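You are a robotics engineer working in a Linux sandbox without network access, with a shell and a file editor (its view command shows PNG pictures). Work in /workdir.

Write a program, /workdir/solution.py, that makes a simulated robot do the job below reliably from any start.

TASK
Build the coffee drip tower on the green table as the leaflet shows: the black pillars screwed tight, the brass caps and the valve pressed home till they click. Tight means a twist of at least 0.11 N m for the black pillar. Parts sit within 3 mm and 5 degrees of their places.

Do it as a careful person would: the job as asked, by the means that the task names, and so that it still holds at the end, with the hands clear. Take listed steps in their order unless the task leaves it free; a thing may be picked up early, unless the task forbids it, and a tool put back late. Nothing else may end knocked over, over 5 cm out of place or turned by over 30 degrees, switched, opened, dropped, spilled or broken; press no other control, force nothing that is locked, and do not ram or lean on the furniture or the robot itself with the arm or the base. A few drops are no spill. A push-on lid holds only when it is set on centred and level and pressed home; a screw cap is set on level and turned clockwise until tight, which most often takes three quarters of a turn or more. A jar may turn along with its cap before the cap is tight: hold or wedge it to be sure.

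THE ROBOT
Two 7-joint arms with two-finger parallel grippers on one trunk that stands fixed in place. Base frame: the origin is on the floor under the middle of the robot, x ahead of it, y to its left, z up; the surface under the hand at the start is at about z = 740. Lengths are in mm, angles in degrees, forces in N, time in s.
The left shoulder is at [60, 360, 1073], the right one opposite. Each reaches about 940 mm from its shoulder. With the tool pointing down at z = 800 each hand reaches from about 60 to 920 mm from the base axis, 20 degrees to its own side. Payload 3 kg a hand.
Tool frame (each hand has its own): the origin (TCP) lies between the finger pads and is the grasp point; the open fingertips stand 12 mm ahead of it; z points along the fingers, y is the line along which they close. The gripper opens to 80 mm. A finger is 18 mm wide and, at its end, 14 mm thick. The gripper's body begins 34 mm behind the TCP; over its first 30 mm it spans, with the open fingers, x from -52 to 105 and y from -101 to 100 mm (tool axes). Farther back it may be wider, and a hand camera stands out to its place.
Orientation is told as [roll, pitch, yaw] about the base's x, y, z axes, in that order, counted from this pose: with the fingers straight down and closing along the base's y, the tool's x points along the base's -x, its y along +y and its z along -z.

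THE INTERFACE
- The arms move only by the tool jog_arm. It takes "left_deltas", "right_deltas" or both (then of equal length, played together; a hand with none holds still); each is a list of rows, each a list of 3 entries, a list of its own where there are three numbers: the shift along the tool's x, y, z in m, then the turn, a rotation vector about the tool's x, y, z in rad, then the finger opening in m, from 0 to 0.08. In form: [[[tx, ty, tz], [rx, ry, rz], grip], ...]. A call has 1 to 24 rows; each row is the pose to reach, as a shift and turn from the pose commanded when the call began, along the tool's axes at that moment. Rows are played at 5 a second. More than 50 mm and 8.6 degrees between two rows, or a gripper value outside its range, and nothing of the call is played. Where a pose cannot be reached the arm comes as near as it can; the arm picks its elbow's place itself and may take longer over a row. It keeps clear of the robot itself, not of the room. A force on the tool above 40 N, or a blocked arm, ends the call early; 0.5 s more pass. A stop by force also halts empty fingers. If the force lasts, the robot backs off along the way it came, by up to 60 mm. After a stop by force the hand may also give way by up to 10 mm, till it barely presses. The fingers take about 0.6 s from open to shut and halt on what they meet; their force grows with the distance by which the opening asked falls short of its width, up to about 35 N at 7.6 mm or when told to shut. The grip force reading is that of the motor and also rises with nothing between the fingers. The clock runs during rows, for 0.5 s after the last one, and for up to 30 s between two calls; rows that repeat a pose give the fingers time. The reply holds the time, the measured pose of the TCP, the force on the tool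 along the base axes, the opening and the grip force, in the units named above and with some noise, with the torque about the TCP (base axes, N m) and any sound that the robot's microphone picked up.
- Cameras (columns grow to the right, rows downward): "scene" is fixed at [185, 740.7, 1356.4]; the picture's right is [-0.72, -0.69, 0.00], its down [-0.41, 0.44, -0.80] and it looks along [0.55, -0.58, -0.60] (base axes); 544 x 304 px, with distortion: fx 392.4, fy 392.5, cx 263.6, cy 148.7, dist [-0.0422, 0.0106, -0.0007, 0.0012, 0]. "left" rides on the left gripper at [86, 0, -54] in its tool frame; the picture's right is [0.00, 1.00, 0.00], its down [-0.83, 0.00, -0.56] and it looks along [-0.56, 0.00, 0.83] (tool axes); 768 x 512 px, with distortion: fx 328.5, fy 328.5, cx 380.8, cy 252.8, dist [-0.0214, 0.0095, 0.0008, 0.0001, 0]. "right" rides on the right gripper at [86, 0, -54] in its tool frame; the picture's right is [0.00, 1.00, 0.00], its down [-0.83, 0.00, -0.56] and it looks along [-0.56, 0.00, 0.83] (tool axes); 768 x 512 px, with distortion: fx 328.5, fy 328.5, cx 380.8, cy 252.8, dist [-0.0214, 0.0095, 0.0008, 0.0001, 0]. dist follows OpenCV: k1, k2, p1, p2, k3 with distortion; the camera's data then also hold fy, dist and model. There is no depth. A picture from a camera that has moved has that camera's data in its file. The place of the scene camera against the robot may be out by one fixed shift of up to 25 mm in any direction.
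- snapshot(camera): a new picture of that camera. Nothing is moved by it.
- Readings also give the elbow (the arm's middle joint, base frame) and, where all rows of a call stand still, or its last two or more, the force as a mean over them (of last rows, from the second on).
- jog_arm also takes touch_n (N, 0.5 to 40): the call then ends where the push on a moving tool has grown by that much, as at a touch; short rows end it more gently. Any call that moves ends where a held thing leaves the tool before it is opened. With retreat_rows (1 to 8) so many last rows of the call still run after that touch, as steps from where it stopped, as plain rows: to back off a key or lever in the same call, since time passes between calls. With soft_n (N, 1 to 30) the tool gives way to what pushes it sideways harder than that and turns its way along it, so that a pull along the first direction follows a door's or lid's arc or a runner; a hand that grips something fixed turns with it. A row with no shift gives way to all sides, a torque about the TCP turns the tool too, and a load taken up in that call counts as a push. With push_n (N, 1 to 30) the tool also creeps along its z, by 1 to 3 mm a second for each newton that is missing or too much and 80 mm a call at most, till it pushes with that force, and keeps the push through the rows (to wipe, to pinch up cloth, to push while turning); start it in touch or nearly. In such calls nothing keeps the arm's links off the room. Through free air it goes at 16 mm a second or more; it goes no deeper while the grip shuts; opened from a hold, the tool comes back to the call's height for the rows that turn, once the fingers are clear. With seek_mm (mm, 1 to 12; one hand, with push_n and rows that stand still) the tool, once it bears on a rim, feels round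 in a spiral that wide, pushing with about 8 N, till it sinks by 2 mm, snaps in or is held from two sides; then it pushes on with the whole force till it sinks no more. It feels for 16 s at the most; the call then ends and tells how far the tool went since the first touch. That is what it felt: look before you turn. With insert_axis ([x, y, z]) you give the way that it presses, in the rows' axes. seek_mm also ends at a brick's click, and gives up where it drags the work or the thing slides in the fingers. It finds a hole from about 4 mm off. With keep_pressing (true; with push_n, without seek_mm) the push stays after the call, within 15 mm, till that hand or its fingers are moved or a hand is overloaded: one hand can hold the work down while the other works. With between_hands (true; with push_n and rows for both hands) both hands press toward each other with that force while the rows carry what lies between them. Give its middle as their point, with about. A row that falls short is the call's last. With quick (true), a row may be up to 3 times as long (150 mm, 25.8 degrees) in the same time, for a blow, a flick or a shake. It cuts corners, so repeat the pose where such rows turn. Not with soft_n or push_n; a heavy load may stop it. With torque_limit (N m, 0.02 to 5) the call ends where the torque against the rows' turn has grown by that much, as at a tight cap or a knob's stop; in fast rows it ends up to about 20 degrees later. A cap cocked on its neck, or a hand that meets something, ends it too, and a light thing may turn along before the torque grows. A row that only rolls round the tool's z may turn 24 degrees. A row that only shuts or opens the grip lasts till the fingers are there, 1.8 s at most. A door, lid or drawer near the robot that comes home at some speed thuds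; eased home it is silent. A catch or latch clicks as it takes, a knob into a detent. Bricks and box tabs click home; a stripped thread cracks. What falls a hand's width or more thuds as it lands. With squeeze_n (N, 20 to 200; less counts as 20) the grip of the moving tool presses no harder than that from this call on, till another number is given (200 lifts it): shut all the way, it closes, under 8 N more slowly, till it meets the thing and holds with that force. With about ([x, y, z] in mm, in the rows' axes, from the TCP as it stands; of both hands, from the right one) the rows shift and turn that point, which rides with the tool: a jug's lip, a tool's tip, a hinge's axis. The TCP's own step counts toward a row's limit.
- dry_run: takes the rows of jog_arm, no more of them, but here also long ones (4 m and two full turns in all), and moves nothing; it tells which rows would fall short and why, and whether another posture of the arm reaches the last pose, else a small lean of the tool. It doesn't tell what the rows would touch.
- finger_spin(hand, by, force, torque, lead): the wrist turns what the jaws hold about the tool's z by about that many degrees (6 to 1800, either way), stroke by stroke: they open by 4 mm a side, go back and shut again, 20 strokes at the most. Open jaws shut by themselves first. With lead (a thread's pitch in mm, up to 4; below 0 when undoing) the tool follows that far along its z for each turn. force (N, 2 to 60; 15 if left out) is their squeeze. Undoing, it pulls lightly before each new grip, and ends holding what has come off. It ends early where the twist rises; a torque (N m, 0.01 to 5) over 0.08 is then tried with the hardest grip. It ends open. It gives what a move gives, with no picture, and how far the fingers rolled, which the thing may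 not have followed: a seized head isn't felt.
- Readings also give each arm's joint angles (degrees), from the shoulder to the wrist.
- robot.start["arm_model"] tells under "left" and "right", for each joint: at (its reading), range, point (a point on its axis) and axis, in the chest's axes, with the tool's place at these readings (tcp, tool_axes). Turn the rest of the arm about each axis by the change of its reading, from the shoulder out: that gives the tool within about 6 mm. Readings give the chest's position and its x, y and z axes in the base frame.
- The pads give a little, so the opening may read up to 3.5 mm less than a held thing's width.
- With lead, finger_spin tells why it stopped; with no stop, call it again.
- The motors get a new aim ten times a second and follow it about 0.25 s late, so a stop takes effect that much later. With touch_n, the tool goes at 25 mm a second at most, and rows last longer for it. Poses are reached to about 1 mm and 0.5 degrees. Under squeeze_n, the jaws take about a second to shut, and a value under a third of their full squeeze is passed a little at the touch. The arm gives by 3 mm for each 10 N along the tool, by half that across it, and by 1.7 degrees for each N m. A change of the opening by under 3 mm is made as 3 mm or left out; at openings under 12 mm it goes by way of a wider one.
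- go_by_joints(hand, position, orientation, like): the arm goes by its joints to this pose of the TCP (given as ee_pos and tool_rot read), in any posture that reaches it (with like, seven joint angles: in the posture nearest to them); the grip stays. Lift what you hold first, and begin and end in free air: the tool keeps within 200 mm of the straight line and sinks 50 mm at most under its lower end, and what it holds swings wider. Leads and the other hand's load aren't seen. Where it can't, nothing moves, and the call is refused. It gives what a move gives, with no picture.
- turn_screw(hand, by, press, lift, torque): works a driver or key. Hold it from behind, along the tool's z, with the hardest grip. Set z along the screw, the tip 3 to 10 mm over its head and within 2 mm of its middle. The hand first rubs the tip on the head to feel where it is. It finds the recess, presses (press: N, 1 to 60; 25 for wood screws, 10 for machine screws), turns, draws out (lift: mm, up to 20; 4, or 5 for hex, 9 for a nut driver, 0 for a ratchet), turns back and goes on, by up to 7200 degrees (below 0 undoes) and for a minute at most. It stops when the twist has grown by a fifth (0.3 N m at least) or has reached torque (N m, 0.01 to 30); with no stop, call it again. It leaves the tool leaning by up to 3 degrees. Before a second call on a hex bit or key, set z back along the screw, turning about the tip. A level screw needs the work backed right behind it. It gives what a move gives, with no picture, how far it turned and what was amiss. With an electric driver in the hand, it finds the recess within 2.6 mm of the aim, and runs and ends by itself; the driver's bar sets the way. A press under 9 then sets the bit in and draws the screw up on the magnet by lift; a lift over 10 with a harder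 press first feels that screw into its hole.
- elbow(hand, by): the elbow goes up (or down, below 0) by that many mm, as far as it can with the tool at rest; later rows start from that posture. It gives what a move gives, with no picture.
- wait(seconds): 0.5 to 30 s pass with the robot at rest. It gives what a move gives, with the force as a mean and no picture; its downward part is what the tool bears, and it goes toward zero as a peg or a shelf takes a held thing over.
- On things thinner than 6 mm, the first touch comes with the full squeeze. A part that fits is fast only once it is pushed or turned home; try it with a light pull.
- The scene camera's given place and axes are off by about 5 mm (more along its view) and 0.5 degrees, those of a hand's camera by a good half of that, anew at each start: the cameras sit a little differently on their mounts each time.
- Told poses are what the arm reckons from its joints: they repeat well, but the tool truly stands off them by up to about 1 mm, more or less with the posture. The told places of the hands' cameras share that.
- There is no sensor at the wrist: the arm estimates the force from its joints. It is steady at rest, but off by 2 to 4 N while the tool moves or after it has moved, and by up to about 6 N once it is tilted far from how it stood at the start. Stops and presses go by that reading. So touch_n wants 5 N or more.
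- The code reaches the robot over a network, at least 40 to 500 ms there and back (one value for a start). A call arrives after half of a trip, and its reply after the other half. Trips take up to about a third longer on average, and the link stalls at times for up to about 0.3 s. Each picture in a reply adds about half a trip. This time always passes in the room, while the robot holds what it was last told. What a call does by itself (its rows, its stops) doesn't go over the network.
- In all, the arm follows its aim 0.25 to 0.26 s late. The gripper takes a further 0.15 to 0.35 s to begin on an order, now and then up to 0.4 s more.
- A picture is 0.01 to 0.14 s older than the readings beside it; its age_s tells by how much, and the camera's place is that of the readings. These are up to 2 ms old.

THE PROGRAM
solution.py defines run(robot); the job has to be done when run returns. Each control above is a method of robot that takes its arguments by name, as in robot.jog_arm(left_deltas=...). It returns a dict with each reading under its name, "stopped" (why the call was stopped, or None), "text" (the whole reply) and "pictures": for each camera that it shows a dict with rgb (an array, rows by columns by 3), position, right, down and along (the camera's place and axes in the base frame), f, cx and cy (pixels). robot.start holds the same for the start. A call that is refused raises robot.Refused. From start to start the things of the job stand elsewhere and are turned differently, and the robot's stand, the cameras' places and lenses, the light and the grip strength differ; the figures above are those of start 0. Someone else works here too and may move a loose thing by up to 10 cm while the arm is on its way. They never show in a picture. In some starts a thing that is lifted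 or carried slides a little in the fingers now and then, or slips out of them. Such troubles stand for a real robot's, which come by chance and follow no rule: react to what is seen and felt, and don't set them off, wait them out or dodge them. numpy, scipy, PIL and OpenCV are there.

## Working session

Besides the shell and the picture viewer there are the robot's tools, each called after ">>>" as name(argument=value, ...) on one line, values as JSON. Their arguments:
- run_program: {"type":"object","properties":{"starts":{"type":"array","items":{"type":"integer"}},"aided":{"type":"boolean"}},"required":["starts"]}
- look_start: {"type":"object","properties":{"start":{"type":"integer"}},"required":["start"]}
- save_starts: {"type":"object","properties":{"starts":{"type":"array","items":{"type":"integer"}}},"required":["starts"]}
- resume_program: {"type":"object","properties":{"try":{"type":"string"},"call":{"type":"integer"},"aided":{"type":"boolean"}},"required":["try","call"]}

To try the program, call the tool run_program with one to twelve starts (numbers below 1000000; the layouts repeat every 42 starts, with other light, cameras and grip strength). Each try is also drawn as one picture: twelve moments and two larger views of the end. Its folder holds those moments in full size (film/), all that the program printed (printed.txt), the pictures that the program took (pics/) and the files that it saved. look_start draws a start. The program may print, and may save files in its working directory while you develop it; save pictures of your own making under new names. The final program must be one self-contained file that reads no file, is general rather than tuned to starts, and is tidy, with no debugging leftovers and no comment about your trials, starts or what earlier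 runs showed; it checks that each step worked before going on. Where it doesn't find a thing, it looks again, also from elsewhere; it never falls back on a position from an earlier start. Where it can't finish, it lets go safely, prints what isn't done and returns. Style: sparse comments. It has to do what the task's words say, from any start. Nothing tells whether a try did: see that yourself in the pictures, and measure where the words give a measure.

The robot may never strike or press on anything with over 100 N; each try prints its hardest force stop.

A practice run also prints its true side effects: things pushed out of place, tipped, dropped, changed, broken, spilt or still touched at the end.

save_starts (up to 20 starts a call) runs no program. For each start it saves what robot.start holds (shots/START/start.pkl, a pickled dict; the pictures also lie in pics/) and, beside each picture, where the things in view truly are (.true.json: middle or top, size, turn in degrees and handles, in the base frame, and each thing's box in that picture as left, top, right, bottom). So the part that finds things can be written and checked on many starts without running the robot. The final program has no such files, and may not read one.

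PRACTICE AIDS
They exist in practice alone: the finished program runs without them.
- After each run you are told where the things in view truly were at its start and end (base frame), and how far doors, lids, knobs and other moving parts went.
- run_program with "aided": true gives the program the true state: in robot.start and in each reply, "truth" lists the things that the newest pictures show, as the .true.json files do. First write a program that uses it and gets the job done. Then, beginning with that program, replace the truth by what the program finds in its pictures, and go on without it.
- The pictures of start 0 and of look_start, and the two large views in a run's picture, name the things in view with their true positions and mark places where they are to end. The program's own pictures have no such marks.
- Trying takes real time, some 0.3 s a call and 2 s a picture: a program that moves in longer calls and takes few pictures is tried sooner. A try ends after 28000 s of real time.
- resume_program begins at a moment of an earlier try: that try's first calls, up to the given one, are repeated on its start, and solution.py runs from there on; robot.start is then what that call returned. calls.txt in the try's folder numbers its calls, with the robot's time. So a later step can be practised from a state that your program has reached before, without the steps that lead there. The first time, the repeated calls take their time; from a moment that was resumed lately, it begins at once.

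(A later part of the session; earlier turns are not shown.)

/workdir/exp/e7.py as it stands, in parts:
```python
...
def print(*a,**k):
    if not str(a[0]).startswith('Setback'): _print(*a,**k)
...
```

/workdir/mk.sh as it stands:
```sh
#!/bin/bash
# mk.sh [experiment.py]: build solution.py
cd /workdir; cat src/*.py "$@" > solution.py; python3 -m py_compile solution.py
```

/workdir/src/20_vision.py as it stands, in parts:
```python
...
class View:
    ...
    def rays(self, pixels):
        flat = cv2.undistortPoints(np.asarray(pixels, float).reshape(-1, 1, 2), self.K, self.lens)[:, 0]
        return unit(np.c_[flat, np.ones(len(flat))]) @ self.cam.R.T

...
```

```bash
cd /workdir && cat src/25_parts.py src/45_bench.py
```

```text
def ring_outline():
    lobe = Outline().circle(4.6, 10, at=(58, 0)).circle(13.2, 10, at=(58, 0), arc=(-80, 80)).circle(40.8, 10, arc=(26, 94))
    for side in (-1, 1):
        lobe.line([39, side * 16.2, 10], [58, side * 13.4, 10])
    ring = Outline().circle(23.5, 10)
    for k in range(3):
        ring.join(lobe, upright([0, 0, 0], 120 * k))
    return ring


def base_outline():
    base = Outline().circle(77.5, 21.4, side=-1).circle(34.6, 28.2).circle(38.1, 28.2)
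    for x, y in POSTS:
        base.flank(3, 24, 33, at=(x, y)).circle(3, 34, side=-1, at=(x, y))
    return base


def pin_outline(top):
    return Outline().flank(3.8, 101, top - 3, step=1.5).circle(3.2, top - 0.8, side=-1).circle(3.8, 100, side=1)


def round_pillar(r, top):
    return pin_outline(top).flank(r, 1, 99).rim(r, 0, -1).rim(r, 100, 1)


def black_outline():
    pillar = pin_outline(124)
    for k in range(6):
        a, b, face = heading(60 * k - 30) * 10.9, heading(60 * k + 30) * 10.9, heading(60 * k)
        pillar.line(a + Z * 100, b + Z * 100, -face, 2).line(a, b, face, 2)
        pillar.crease(a, a + Z * 100, heading(60 * k - 60), face)
    return pillar


def cap_outline():
    return Outline().flank(8, 0.5, 12.5, step=1).dome(8, 12.3).rim(8, 0, -1).circle(4.2, 0, up=-1)


def vessel_outline(top):
    return Outline().rim(27.9, top, 1).circle(24.9, top, up=1).flank(27.9, 23, top - 2).circle(19.8, 0.5, up=-1).circle(27.9, 18, up=-1)


class Kind:
    """solids are (x, y, radius, from z, to z); the fingers close on width with their tips at height tip.
    They come with an opening that is wider by slack, and go with one that is wider by leave.
    plain is an outline that fits however the part is turned about its axis."""

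    def __init__(self, name, outline, solids, width=0, tip=0, period=0, slack=16, leave=8, plain=None):
        self.name, self.outline, self.width, self.tip, self.period = name, outline, width, tip, period
        self.slack, self.leave, self.plain = slack, leave, plain or outline
        self.solids = np.array([s if len(s) == 5 else (0, 0, *s) for s in solids], float)
        self.radius = float((np.hypot(*self.solids[:, :2].T) + self.solids[:, 2]).max())
        self.height = float(self.solids[:, 4].max())
        self.skin = np.vstack([cylinder_skin(*s) for s in self.solids])


def cylinder_skin(x, y, r, z0, z1):
    levels = [(r, z) for z in np.linspace(z0, z1, 2 + int((z1 - z0) / 14))] + [(s, z1) for s in np.arange(r - 12, 0, -12)]
    return np.array([heading(a) * s + [x, y, z] for s, z in levels for a in np.linspace(0, 360, 6 + int(s * 0.6), endpoint=False)])


POSTS = np.array([heading(120 * k)[:2] * 58 for k in range(3)])
BASE = Kind("base", base_outline(), [(78, 0, 21.4), (38, 21, 23)] + [(x, y, 3, 23, 34) for x, y in POSTS], period=120)
BLACK = Kind("black pillar", black_outline(), [(10.2, 0, 100), (3.8, 100, 124)], 19, 85, 60, plain=round_pillar(10.2, 124))
BEECH = Kind("beech pillar", round_pillar(10.4, 119), [(10.4, 0, 100), (3.8, 100, 119)], 21, 84)
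RING = Kind("walnut ring", ring_outline(),
            [(40.8, 0, 10)] + [(x * s, y * s, r, 0, 10) for x, y in POSTS for s, r in ((1, 13.2), (0.75, 15))], 19.3, 1.5, 120,
            plain=Outline().circle(23.5, 10).circle(40.8, 10))
CARAFE = Kind("carafe", Outline().rim(23.8, 68.2, 1).circle(21, 68.2, up=1).circle(24, 48.2, side=1).circle(24, 61.8, side=1)
              .flank(32.3, 3, 13).flank(32.3, 16, 44, 25).rim(31.7, 3, -1).flank(24, 49, 66),
              [(32, 0, 16), (28, 16, 32), (24, 32, 68)], 48, 57)
GLASS = Kind("grounds glass", vessel_outline(68.2).circle(27.9, 56, side=1).circle(27.9, 66, side=1).circle(27.9, 56, side=-1),
             [(22, 0, 12), (28, 12, 68)], 56, 52)
TANK = Kind("drip tank", vessel_outline(78.1).circle(27.9, 34, side=1).circle(27.9, 64, side=1), [(22, 0, 12), (28, 12, 78)], 56, 62)
FILTER = Kind("stem filter", Outline().circle(17.6, 3.2, side=-1).circle(17.6, 0, side=1).flank(6.2, 40, 51, step=1.5)
              .circle(6.1, 52, side=-1).circle(6.2, 39, side=1).flank(1.9, 12, 36), [(18, 0, 3), (2, 3, 39), (6.2, 39, 53)], 12.4, 46, leave=3)
SPREADER = Kind("drip spreader", Outline().rim(28, 16.5, 1).circle(25.7, 16.5, up=1).flank(28, 7, 15).rim(28, 6.9, -1)
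                .circle(24, 0, up=-1), [(23, 0, 7), (28, 7, 16.5)], 56, 8.5)
COVER = Kind("tank cover", Outline().circle(27.7, 16.7, up=1, far=True).circle(7.2, 17.2, up=1).flank(27.9, 8, 15).rim(27.8, 7.2, -1)
             .circle(24, 0, up=-1).circle(7.2, 0, up=-1), [(23, 0, 7), (28, 7, 17)], 56, 8.5)
VALVE = Kind("drip valve", Outline().flank(5.8, 93, 111, step=1.5).circle(5.8, 92, side=1).circle(4.3, 114.4, side=-1)
             .flank(2.1, 20, 90).circle(9, 14), [(7, 0, 10), (9, 10, 14), (2.1, 14, 92), (5.8, 92, 115)], 11.6, 96)
CAP = Kind("brass cap", cap_outline(), [(8, 0, 15), (5.5, 15, 20)], 16, 5, slack=10)
RODS = (BLACK, BEECH, VALVE)


RACK_MIDDLE, RACK_SIZE = np.array([2.0, -22.0]), np.array([184.0, 204.0])


def rack_outline():
    """The rack's top, about the middle one of the black pillars."""
    corners = [np.append(RACK_MIDDLE + RACK_SIZE / 2 * signs, 12) for signs in ((1, 1), (-1, 1), (-1, -1), (1, -1))]
    rack = Outline()
    for a, b in zip(corners, corners[1:] + corners[:1]):
        rack.line(a, b, np.cross(Z, unit(b - a)))
    return rack


def rack_skin():
    top = [(*(RACK_MIDDLE + RACK_SIZE * share), 12) for share in itertools.product(np.linspace(-0.45, 0.45, 13), repeat=2)]
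    pins = [(x, y, z) for x in (-65, 0, 70) for y in (-55, 0, 55) for z in (19, 26)]
    return np.vstack([rack_outline().points, top, pins, cylinder_skin(-35, -105, 12, 12, 26)])


def tilted(middle, axis, kind):
    """The pose of a part with its middle there and its y level."""
    R = turn(Z * bearing(axis)) @ turn(Y * angle_between(axis, Z))
    return Pose(middle - R[:, 2] * kind.outline.middle, R)


def on_side(kind):
    """How the part lies on a level top, with its middle over the origin."""
    tilt, height = {CAP: (101, 8), VALVE: (92, 7.5), CARAFE: (98.5, 29), FILTER: (103, 12.3)}.get(kind, (90, kind.radius))
    return tilted(Z * height, turn(Y * tilt) @ Z, kind)


class Part:
    def __init__(self, kind, pose, floor=TABLE):
        self.kind, self.pose, self.floor = kind, pose, floor
        self.ease = None

    @property
    def tilt(self):
        return angle_between(self.pose.axis, Z)

    @property
    def lying(self):
        return self.tilt > (8 if self.kind in RODS else 45)

    @property
    def upturned(self):
        return self.tilt > 140

    @property
    def skin(self):
        return self.pose(self.kind.skin)

    @property
    def outline(self):
        return self.kind.plain if self.lying else self.kind.outline

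    @property
    def middle(self):
        return self.pose(Z * self.kind.outline.middle)

    @property
    def at_origin(self):
        """Its pose if it were set down over the origin, much as it rests now."""
        return on_side(self.kind) if self.lying or self.kind is VALVE else upright(np.zeros(3))


# ---------------------------------------------------------------- what stands where, and how to move it

class Step:
    """A part's place on the base; it engages over the last entry mm, guided by the parts of these steps."""

    def __init__(self, kind, z, entry, guides, post=None):
        self.kind, self.entry, self.guides = kind, entry, guides
        self.seat = upright([*((0, 0) if post is None else POSTS[post]), z])
        self.rise = {CARAFE: 130, FILTER: 80, VALVE: 90, CAP: 25}.get(kind, entry + 35)
        self.placed, self.fast = kind is BASE, kind not in (BLACK, CAP, VALVE)

    @property
    def done(self):
        return self.placed and self.fast


def leaflet():
    base = Step(BASE, 0, 0, [])
    black = [Step(BLACK, 23, 11, [base], k) for k in range(3)]
    carafe = Step(CARAFE, 23, 6, [base] + black)
    low = Step(RING, 123, 24, black)
    glass = Step(GLASS, 115, 18, [low])
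    inside = [Step(FILTER, 119, 9, [glass]), Step(SPREADER, 176, 7, [glass])]
    beech = [Step(BEECH, 133, 14, [low, black[k]], k) for k in range(3)]
    high = Step(RING, 233, 19, beech)
    caps = [Step(CAP, 243, 9, [beech[k]], k) for k in range(3)]
    tank = Step(TANK, 225, 18, [high])
    valve = Step(VALVE, 216, 12, [tank])
    return [base, *black, carafe, low, glass, *inside, *beech, high, *caps, tank, valve, Step(COVER, 296, 38, [tank, valve])]


def outline_of(steps):
    outline = Outline()
    for step in steps:
        outline.join(BLACK.plain if step.kind is BLACK else step.kind.outline, step.seat)
    return outline


def fitting_holds(part):
    """The holds in which the part can go upright into its place, each with a cost."""
    kind = part.kind
    if part.lying and kind is CAP:
        return [(hold_lying(part, lean, 0, 15), (lean + 40) / 5) for lean in (-40, -34, -28)]
    if part.lying:
        slants = [(hold, cost, angle_between(hold.axis, -Z)) for hold, cost in carrying_holds(part)]
        return [(hold, cost / 2 + slant / 15) for hold, cost, slant in slants
                if slant < (56 if kind is VALVE else 66) and hold.inv().p[2] > kind.height / 2]
    leans = (0,) if kind in (BLACK, FILTER) else (0, 6, 12, -10, 20, -20, 28, -30, -38)
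    return [(hold_on(kind, lean, side), (lean / 15) ** 2) for lean in leans for side in ((1, -1) if kind is RING else (0,))]


def carrying_holds(part):
    """The holds in which the part can be moved on the table."""
    kind, leans = part.kind, (0, 10, -10, 20, -20, 28, -28, 35, -35, 42, -42, 49, -49)
    if part.lying and kind is CAP and abs(part.tilt - 100) < 15:
        return [(hold_lying(part, lean, yaw, 15 if lean <= -28 and yaw == 0 else 10, aside),
                 (lean / 15) ** 2 + (1 + 3 * abs(heading(yaw)[1])) * (yaw % 180 > 0) + abs(aside) / 2)
                for lean in leans for yaw in range(0, 360, 15) for aside in (0, 4, -4)]
    if part.lying:
        places = {VALVE: (105, 60, 42, 27, 11), FILTER: (46, 1), CARAFE: (58,), GLASS: (54, 44), TANK: (64, 52), CAP: (8,), SPREADER: (12,), COVER: (12,)}
        places = (24,) if part.upturned and kind in (GLASS, TANK) else places.get(kind, (84, 72, 55, 35, 15))
        holds = [(hold_lying(part, lean, yaw, along, above=above), (lean / 25) ** 2 + (places[0] - along) / (5 if kind is FILTER else 20) + above)
                 for lean in leans[5 * part.upturned:] for yaw in (0, 180) for along in places
                 for above in {BLACK: (0, 6), BEECH: (0, 6, 12), FILTER: (0, 2, 4)}.get(kind, (0,))]
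        return [(hold, cost) for hold, cost in holds if fits_hand(kind, hold)]
    deeper = {FILTER: 3, SPREADER: 7, COVER: 7}.get(kind, 0)
    return [(hold_on(kind, lean, side, deeper), (lean / 15) ** 2) for lean in leans for side in ((1, -1) if kind is RING else (0,))]


def easiest(room, hand, poses, hold, gap, rise):
    back = hold.inv()
    return min(((awkwardness(room, hand, pose @ back, gap, rise), pose) for pose in poses), key=first, default=(math.inf, None))


Transfer = collections.namedtuple("Transfer", "cost hand part hold start end")
NO_TRANSFER = Transfer(math.inf, None, None, None, None, None)


def by_cost(transfers):
    return sorted((transfer for transfer in transfers if transfer.cost < math.inf), key=lambda transfer: transfer.cost)


def cheapest(transfers):
    return (by_cost(transfers) + [NO_TRANSFER])[0]


def with_pick(room, part, transfers, spare=0.0):
    """Adds to each transfer how to take the part; keeps those that cost at most spare more than the best."""
    starts = [part.pose] if part.lying and not part.upturned else alike(part.pose, part.kind.period)
    found, least = [], math.inf
    for transfer in by_cost(transfers):
        if transfer.cost < least + spare:
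            back, gap = transfer.hold.inv(), span(part.kind, transfer.hold) + part.kind.slack
            cost, start = min(((way_in(room, transfer.hand, part, pose @ back, gap)[0], pose) for pose in starts), key=first)
            found.append(transfer._replace(cost=transfer.cost + cost, part=part, start=start))
            least = min(least, found[-1].cost)
    return [transfer for transfer in by_cost(found) if transfer.cost <= least + spare]


def with_put(room, transfer, ends, gap, rise):
    cost, end = easiest(room, transfer.hand, ends, transfer.hold, gap, rise)
    return transfer._replace(cost=transfer.cost + cost, end=end)


def either_hand(part, holds):
    return [Transfer(cost, hand, part, hold, None, None) for hand in HANDS for hold, cost in holds]


def picks(room, part, spare=0.0, holds=carrying_holds):
    return with_pick(room, part, either_hand(part, holds(part)), spare)


def toppled(part):
    return part.lying and part.kind not in (CAP, VALVE)


class Bench:
    def __init__(self):
        self.steps = leaflet()
        self.base = self.table = None
        self.loose, self.failed, self.misses = [], [], []
        self.clutter = np.zeros((0, 3))
        self.first_views, self.first_places = [], []

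    def tower(self, before=None):
        """The parts of the tower as it is, or as it will be when that step is due."""
        built = [step for step in self.steps if step.placed] if before is None else self.steps[:self.steps.index(before)]
        return [(step.kind, self.base @ step.seat) for step in built if self.base]

    def things(self, without=None, before=None):
        return self.tower(before) + [(part.kind, part.pose) for part in self.loose if part is not without]

    def room(self, things):
        return Room(np.vstack([self.clutter] + [pose(kind.skin) for kind, pose in things]), self.failed)

    def has(self, kind):
        return any(part.kind is kind for part in self.loose)

    def missing(self, kind):
        return sum(step.kind is kind and not step.placed for step in self.steps) - sum(part.kind is kind for part in self.loose)

    def possible(self, part):
        """Whether a part has room there, and is not some look-alike that has been there all along."""
        things, (colour, marks, _) = self.things(), LOOKS[part.kind]
        if pierced(part, self.room(things).points) or any(overlap(part, *thing) for thing in things):
            return False
        if not self.first_views or any(kind is part.kind and dist(p, part.middle) < 25 for kind, p in self.first_places):
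            return True
        foreign = not self.table.at(self.table.bare, part.pose(marks)).all() and \
            all(dist(p[:2], part.middle[:2]) > 100 for _, p in self.first_places)
        return likeness(self.first_views, part) < 0.28 and not (foreign and share_of(self.first_views, part.pose(marks), colour).mean() > 0.4)

    def take_stock(self, views, middle, reach, dropped):
        """Looks for the missing parts in these views; tells whether all are known now."""
        spots, ledges = self.table.spots(middle, reach, 2.5), None
        if dropped:
            spots = spots[~self.table.at(self.table.taken, spots)]
            plates = cKDTree(self.clutter).query(spots + Z * 12, distance_upper_bound=11)[0] < 11
            ledges = [spots[plates] + Z * 12, spots[np.linalg.norm(spots - self.base.p, axis=1) < BASE.radius] + Z * 23]
        for kind in LOOKS:
            if self.missing(kind) > 0:
                self.loose += find_parts(views, kind, spots, self.missing(kind), self.things(), self.possible, ledges)
        return not any(self.missing(kind) for kind in LOOKS)

    def map_clutter(self, views):
        rack = find_rack(views, self.loose)
        self.clutter = self.table.clutter(self.things())
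        if rack:
            outside = (abs(rack.inv()(self.clutter)[:, :2] - RACK_MIDDLE) > RACK_SIZE / 2 + 20).any(1)
            self.clutter = np.vstack([self.clutter[outside], rack(rack_skin())])

    def free_spots(self, room, part):
        """Bare places near the robot with most room round them."""
        spots = self.table.spots((550, self.base.p[1]), 420, 30)
        spots = spots[(abs(spots[:, 0] - 560) < 165) & self.table.at(self.table.bare, spots) & (self.table.at(self.table.leeway, spots) > 70)]
        gaps = np.array([np.hypot(*(room.points[:, :2] - p[:2]).T).min() for p in spots])
        merit = 200 + np.minimum(gaps, 120) - 0.1 * np.hypot(*(spots - [520, 0, 0])[:, :2].T) \
            + 0.3 * np.minimum(np.hypot(*(spots - self.base.p)[:, :2].T), 260)
        return peaks(spots, merit * (gaps > 25 + (part.kind.height / 2 if part.lying else part.kind.radius)), 100, 6)

    def ways_in(self, step, part, room):
        kind, ways = step.kind, either_hand(part, fitting_holds(part))
        seats = alike((self.base @ step.seat).shifted(Z * 22 * (kind is FILTER)), 120 if kind is RING else 0)
        return ways if toppled(part) else [with_put(room, way, seats, kind.width + kind.leave, step.rise) for way in ways]

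    def direct(self, step, part):
        room = self.room(self.things(part))
        return NO_TRANSFER if toppled(part) else cheapest(with_pick(room, part, self.ways_in(step, part, room)))

    def shifting(self, step, part, holds, rest):
        """A transfer to a spot where the part rests as rest does at the origin, and from where it can be taken on."""
        now, then, kind = self.room(self.things(part)), self.room(self.things(part, step)), part.kind
        taken, model = picks(now, part, 8, holds)[:24], Part(kind, rest, 0)
        rests = [Part(kind, upright(spot, yaw) @ rest) for spot in self.free_spots(then, model)
                 for yaw in (range(0, 360, 30) if model.lying else (0,))]
        ways = by_cost(self.ways_in(step, model, then))[:30] if taken else []
        best = NO_TRANSFER
        for onward in by_cost(cheapest(with_pick(then, rest, ways)) for rest in rests):
            ends = [onward.part.pose] if model.lying else alike(onward.part.pose, 120 if kind is RING else 0)
            if kind is FILTER and part.lying and not model.lying:
                ends = [end @ Pose(Z * 8, turn(Y * tip)) for end in ends for tip in (26, -26)]
            for transfer in taken:
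                if transfer.cost + onward.cost + 1 < best.cost:
                    transfer = transfer._replace(cost=transfer.cost + onward.cost)
                    best = cheapest([best, with_put(now, transfer, ends, span(kind, transfer.hold) + 8, 50)])
        return best

    def staging(self, step, part):
        """A transfer to a better spot on the table; a toppled part is stood up there if it can be."""
        raised = self.shifting(step, part, fitting_holds, upright(np.zeros(3))) if toppled(part) else NO_TRANSFER
        return raised if raised.cost < 30 else cheapest([raised, self.shifting(step, part, carrying_holds, part.at_origin)])

    def last_step(self, kind):
        return [step for step in self.steps if step.kind is kind][-1]

    def unblocking(self, part):
        """A transfer that clears another loose part out of the way to this one."""
        for way in picks(self.room(self.tower()), part, 3)[:1]:
            grasp, gap = way.start @ way.hold.inv(), span(part.kind, way.hold) + part.kind.slack
            costs = [(awkwardness(Room(other.skin), way.hand, grasp, gap, 60), other) for other in self.loose if other is not part]
            for cost, other in sorted(costs, key=first, reverse=True):
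                if cost > min(c for c, _ in costs) + 3:
                    transfer = self.staging(self.last_step(other.kind), other)
                    if transfer.part:
                        return transfer
        return NO_TRANSFER

    def walled_in(self, part, after):
        """Whether the part has to be moved before this step, because the step makes it much harder to take."""
        due = self.last_step(part.kind)
        if self.steps.index(due) <= self.steps.index(after):
            return False
        if part.ease is None:
            part.ease = [cheapest(picks(self.room(self.tower(step)), part)).cost for step in (None, due)]
        now, later = part.ease
        if later <= now + 3:
            return False
        return cheapest(picks(self.room(self.tower(self.steps[self.steps.index(after) + 1])), part)).cost > now + 2

    def stubborn(self):
        """A low or tipped part that the fingers have failed to take again and again."""
        for part in self.loose:
            if (part.kind.height < 25 or part.tilt > 8) and sum(dist(part.middle, p) < 35 for p in self.misses) >= 3:
                return part
        return None

    def shoving(self, part):
        """The hand, and where its shut fingers begin and end, to push the part toward open table."""
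        room, others, skin = self.room(self.things()), self.room(self.things(part)), part.skin - part.middle
        obstacles, options = cKDTree(others.points), []
        inward = np.clip(part.middle, [470, -280, 0], [720, 280, 2000]) - part.middle
        for way in range(0, 360, 15):
            ahead = heading(way)
            gaps = [min(obstacles.query(part.skin + ahead * s)[0].min(), 25) for s in (10, 20, 30)]
            if min(gaps) < 3 or self.table.at(self.table.leeway, part.middle + ahead * 60) < 40:
                continue
            behind = part.middle + ahead * ((skin[abs(skin @ np.cross(Z, ahead)) < 14] @ ahead).min() - 17)
            for hand, yaw, lean in itertools.product(HANDS, (0, 180), (0, 25, -25)):
                for up in np.arange(-3, skin[:, 2].max() - 4, 2):
                    start = Pose(behind + Z * (up + toe(lean)), tool(way + yaw, lean))
                    cost = awkwardness(room, hand, start, 0, 50) + awkwardness(others, hand, start.shifted(ahead * 38), 0, 50)
                    if cost < math.inf:
                        options.append((cost / 4 + abs(lean) / 5 - sum(gaps) / 3 - 15 * unit(inward) @ ahead, hand, start, start.shifted(ahead * 38)))
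                        break
        if not options:
            self.loose.remove(part)
            raise Trouble(f"no way to shift the {part.kind.name}")
        return min(options, key=first)[1:]

    def aside(self, step, part):
        transfer = self.staging(step, part)
        return transfer if transfer.part else self.unblocking(part)

    def plan(self, step):
        """The next transfer toward this step, and whether it ends in the step's place."""
        for part in sorted(self.loose, key=toppled, reverse=True):
            if toppled(part) or part.kind is CAP and part.floor > TABLE + 5 or self.walled_in(part, step):
                transfer = self.aside(step if part.kind is step.kind else self.last_step(part.kind), part)
                if transfer.part:
                    return transfer, False
        parts = [part for part in self.loose if part.kind is step.kind]
        direct = cheapest(self.direct(step, part) for part in parts)
        staged = cheapest(self.staging(step, part) for part in parts) if direct.cost > 14 else NO_TRANSFER
        if direct.cost < staged.cost + 3:
            return direct, True
        for transfer in itertools.chain([staged], map(self.unblocking, parts)):
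            if transfer.part:
                return transfer, False
        self.misses += [part.middle for part in parts] * 3
        raise Trouble(f"no way to take and place the {step.kind.name}" if parts else f"the {step.kind.name} was not found")
```

```bash
cd /workdir && grep -n -A6 "def on_plane" src/*.py; grep -n "on_plane" *.py exp/*.py tmp/*.py | grep -v "^solution\|final_v" | head
```

```text
src/20_vision.py:48:    def on_plane(self, pixels, z):
src/20_vision.py-49-        rays = self.rays(pixels)
src/20_vision.py-50-        return self.cam.p + rays * ((z - self.cam.p[2]) / np.minimum(rays[:, 2:], -1e-3))
src/20_vision.py-51-
src/20_vision.py-52-    @property
src/20_vision.py-53-    def clear(self):
src/20_vision.py-54-        """1 where the hand's own fingers do not hide the scene."""
```

```bash
cd /workdir && sed -i '48,51d' src/20_vision.py && sed -n 36,52p src/20_vision.py && ./mk.sh && grep -c "\.rays(" solution.py && cp solution.py tmp/final_v2.py
```

```text
        x, y = np.clip(q[..., 0] / depth, -3, 3), np.clip(q[..., 1] / depth, -3, 3)
        k1, k2, p1, p2, k3 = self.lens
        r = x * x + y * y
        radial = 1 + r * (k1 + r * (k2 + r * k3))
        u = self.K[0, 0] * (x * radial + 2 * p1 * x * y + p2 * (r + 2 * x * x)) + self.K[0, 2]
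        v = self.K[1, 1] * (y * radial + p1 * (r + 2 * y * y) + 2 * p2 * x * y) + self.K[1, 2]
        return np.where(q[..., 2:] > 1, np.stack([u, v], -1), -1e3)

    def rays(self, pixels):
        flat = cv2.undistortPoints(np.asarray(pixels, float).reshape(-1, 1, 2), self.K, self.lens)[:, 0]
        return unit(np.c_[flat, np.ones(len(flat))]) @ self.cam.R.T

    @property
    def clear(self):
        """1 where the hand's own fingers do not hide the scene."""
        if self._clear is None:
            mask = np.ones(self.rgb.shape[:2], np.uint8)
0
```

```bash
cd /workdir && sed -i '44,47d' src/20_vision.py && sed -n 1,60p src/20_vision.py && ./mk.sh && cat > unused.py <<'EOF'
import ast,re,collections
src=open('solution.py').read(); t=ast.parse(src)
attrs=collections.Counter(n.attr for n in ast.walk(t) if isinstance(n,ast.Attribute) and isinstance(n.ctx,ast.Load))
names=collections.Counter(n.id for n in ast.walk(t) if isinstance(n,ast.Name) and isinstance(n.ctx,ast.Load))
for n in t.body:
    if isinstance(n,(ast.FunctionDef,ast.ClassDef)) and not names[n.name]: print('unused def',n.name)
    if isinstance(n,ast.ClassDef):
        for m in n.body:
            if isinstance(m,ast.FunctionDef) and not attrs[m.name] and not m.name.startswith('__'): print('unused method',n.name,m.name)
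    if isinstance(n,ast.Assign):
        for m in ast.walk(n.targets[0]):
            if isinstance(m,ast.Name) and not names[m.id]: print('unused const',m.id)
for n in ast.walk(t):
    if isinstance(n,ast.Attribute) and isinstance(n.ctx,ast.Store) and not attrs[n.attr]: print('unused attr',n.attr)
EOF
python3 unused.py; cp solution.py tmp/final_v2.py
```

```text
# ---------------------------------------------------------------- pictures

class View:
    """A hand camera's picture; fix is the camera's true pose in the frame of its told pose."""

    def __init__(self, picture, gap, fix):
        self.rgb = np.ascontiguousarray(picture["rgb"], np.uint8)
        u, _, vt = np.linalg.svd(np.array([picture[k] for k in ("right", "down", "along")], float).T)
        self.told = Pose(picture["position"], u @ vt)
        self.K = np.array([[picture["f"], 0, picture["cx"]], [0, picture.get("fy", picture["f"]), picture["cy"]], [0, 0, 1]])
        self.lens = np.array(picture.get("dist", np.zeros(5)), float)
        self.tool = self.told @ Pose(LENS, MOUNT).inv()
        self.gap = gap
        self.correct(fix)
        self._clear = self._tensor = self._colours = None

    def correct(self, fix):
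        self.cam = self.told @ fix

    def forget_fingers(self):
        self._clear = None

    def shrunk(self, by):
        """The same view with fewer pixels, in which edges are found from farther off."""
        small = copy.copy(self)
        size = (self.rgb.shape[1] // by, self.rgb.shape[0] // by)
        small.rgb = cv2.resize(self.rgb[:size[1] * by, :size[0] * by], size, interpolation=cv2.INTER_AREA)
        small.K = np.array([[1, 0, (1 - by) / 2], [0, 1, (1 - by) / 2], [0, 0, by]]) @ self.K / by
        small._clear = np.pad(self.clear[by::by, by::by][:size[1] - 2, :size[0] - 2], 1)
        small._tensor = small._colours = None
        return small

    def project(self, points):
        q = (np.asarray(points, float) - self.cam.p) @ self.cam.R
        depth = np.maximum(q[..., 2], 1.0)
        x, y = np.clip(q[..., 0] / depth, -3, 3), np.clip(q[..., 1] / depth, -3, 3)
        k1, k2, p1, p2, k3 = self.lens
        r = x * x + y * y
        radial = 1 + r * (k1 + r * (k2 + r * k3))
        u = self.K[0, 0] * (x * radial + 2 * p1 * x * y + p2 * (r + 2 * x * x)) + self.K[0, 2]
        v = self.K[1, 1] * (y * radial + p1 * (r + 2 * y * y) + 2 * p2 * x * y) + self.K[1, 2]
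        return np.where(q[..., 2:] > 1, np.stack([u, v], -1), -1e3)

    @property
    def clear(self):
        """1 where the hand's own fingers do not hide the scene."""
        if self._clear is None:
            mask = np.ones(self.rgb.shape[:2], np.uint8)
            for side in (-1, 1):
                for near, far in zip(FINGER, FINGER[1:]):
                    corners = [(x * w, side * (self.gap / 2 + y), z) for z, w, *ys in (near, far) for y in ys for x in (-1, 1)]
                    cv2.fillConvexPoly(mask, cv2.convexHull(self.project(self.tool(corners)).astype(np.int32)), 0)
            mask[int(self.project(self.tool([17, 0, -34]))[1]):] = 0
            self._clear = cv2.erode(mask, np.ones((9, 9), np.uint8), borderValue=0)
        return self._clear

    def pick(self, image, pixels):
        h, w = image.shape[:2]
        cols, rows = np.rint(pixels[..., 0]).astype(int), np.rint(pixels[..., 1]).astype(int)
        return image[np.clip(rows, 0, h - 1), np.clip(cols, 0, w - 1)]
```

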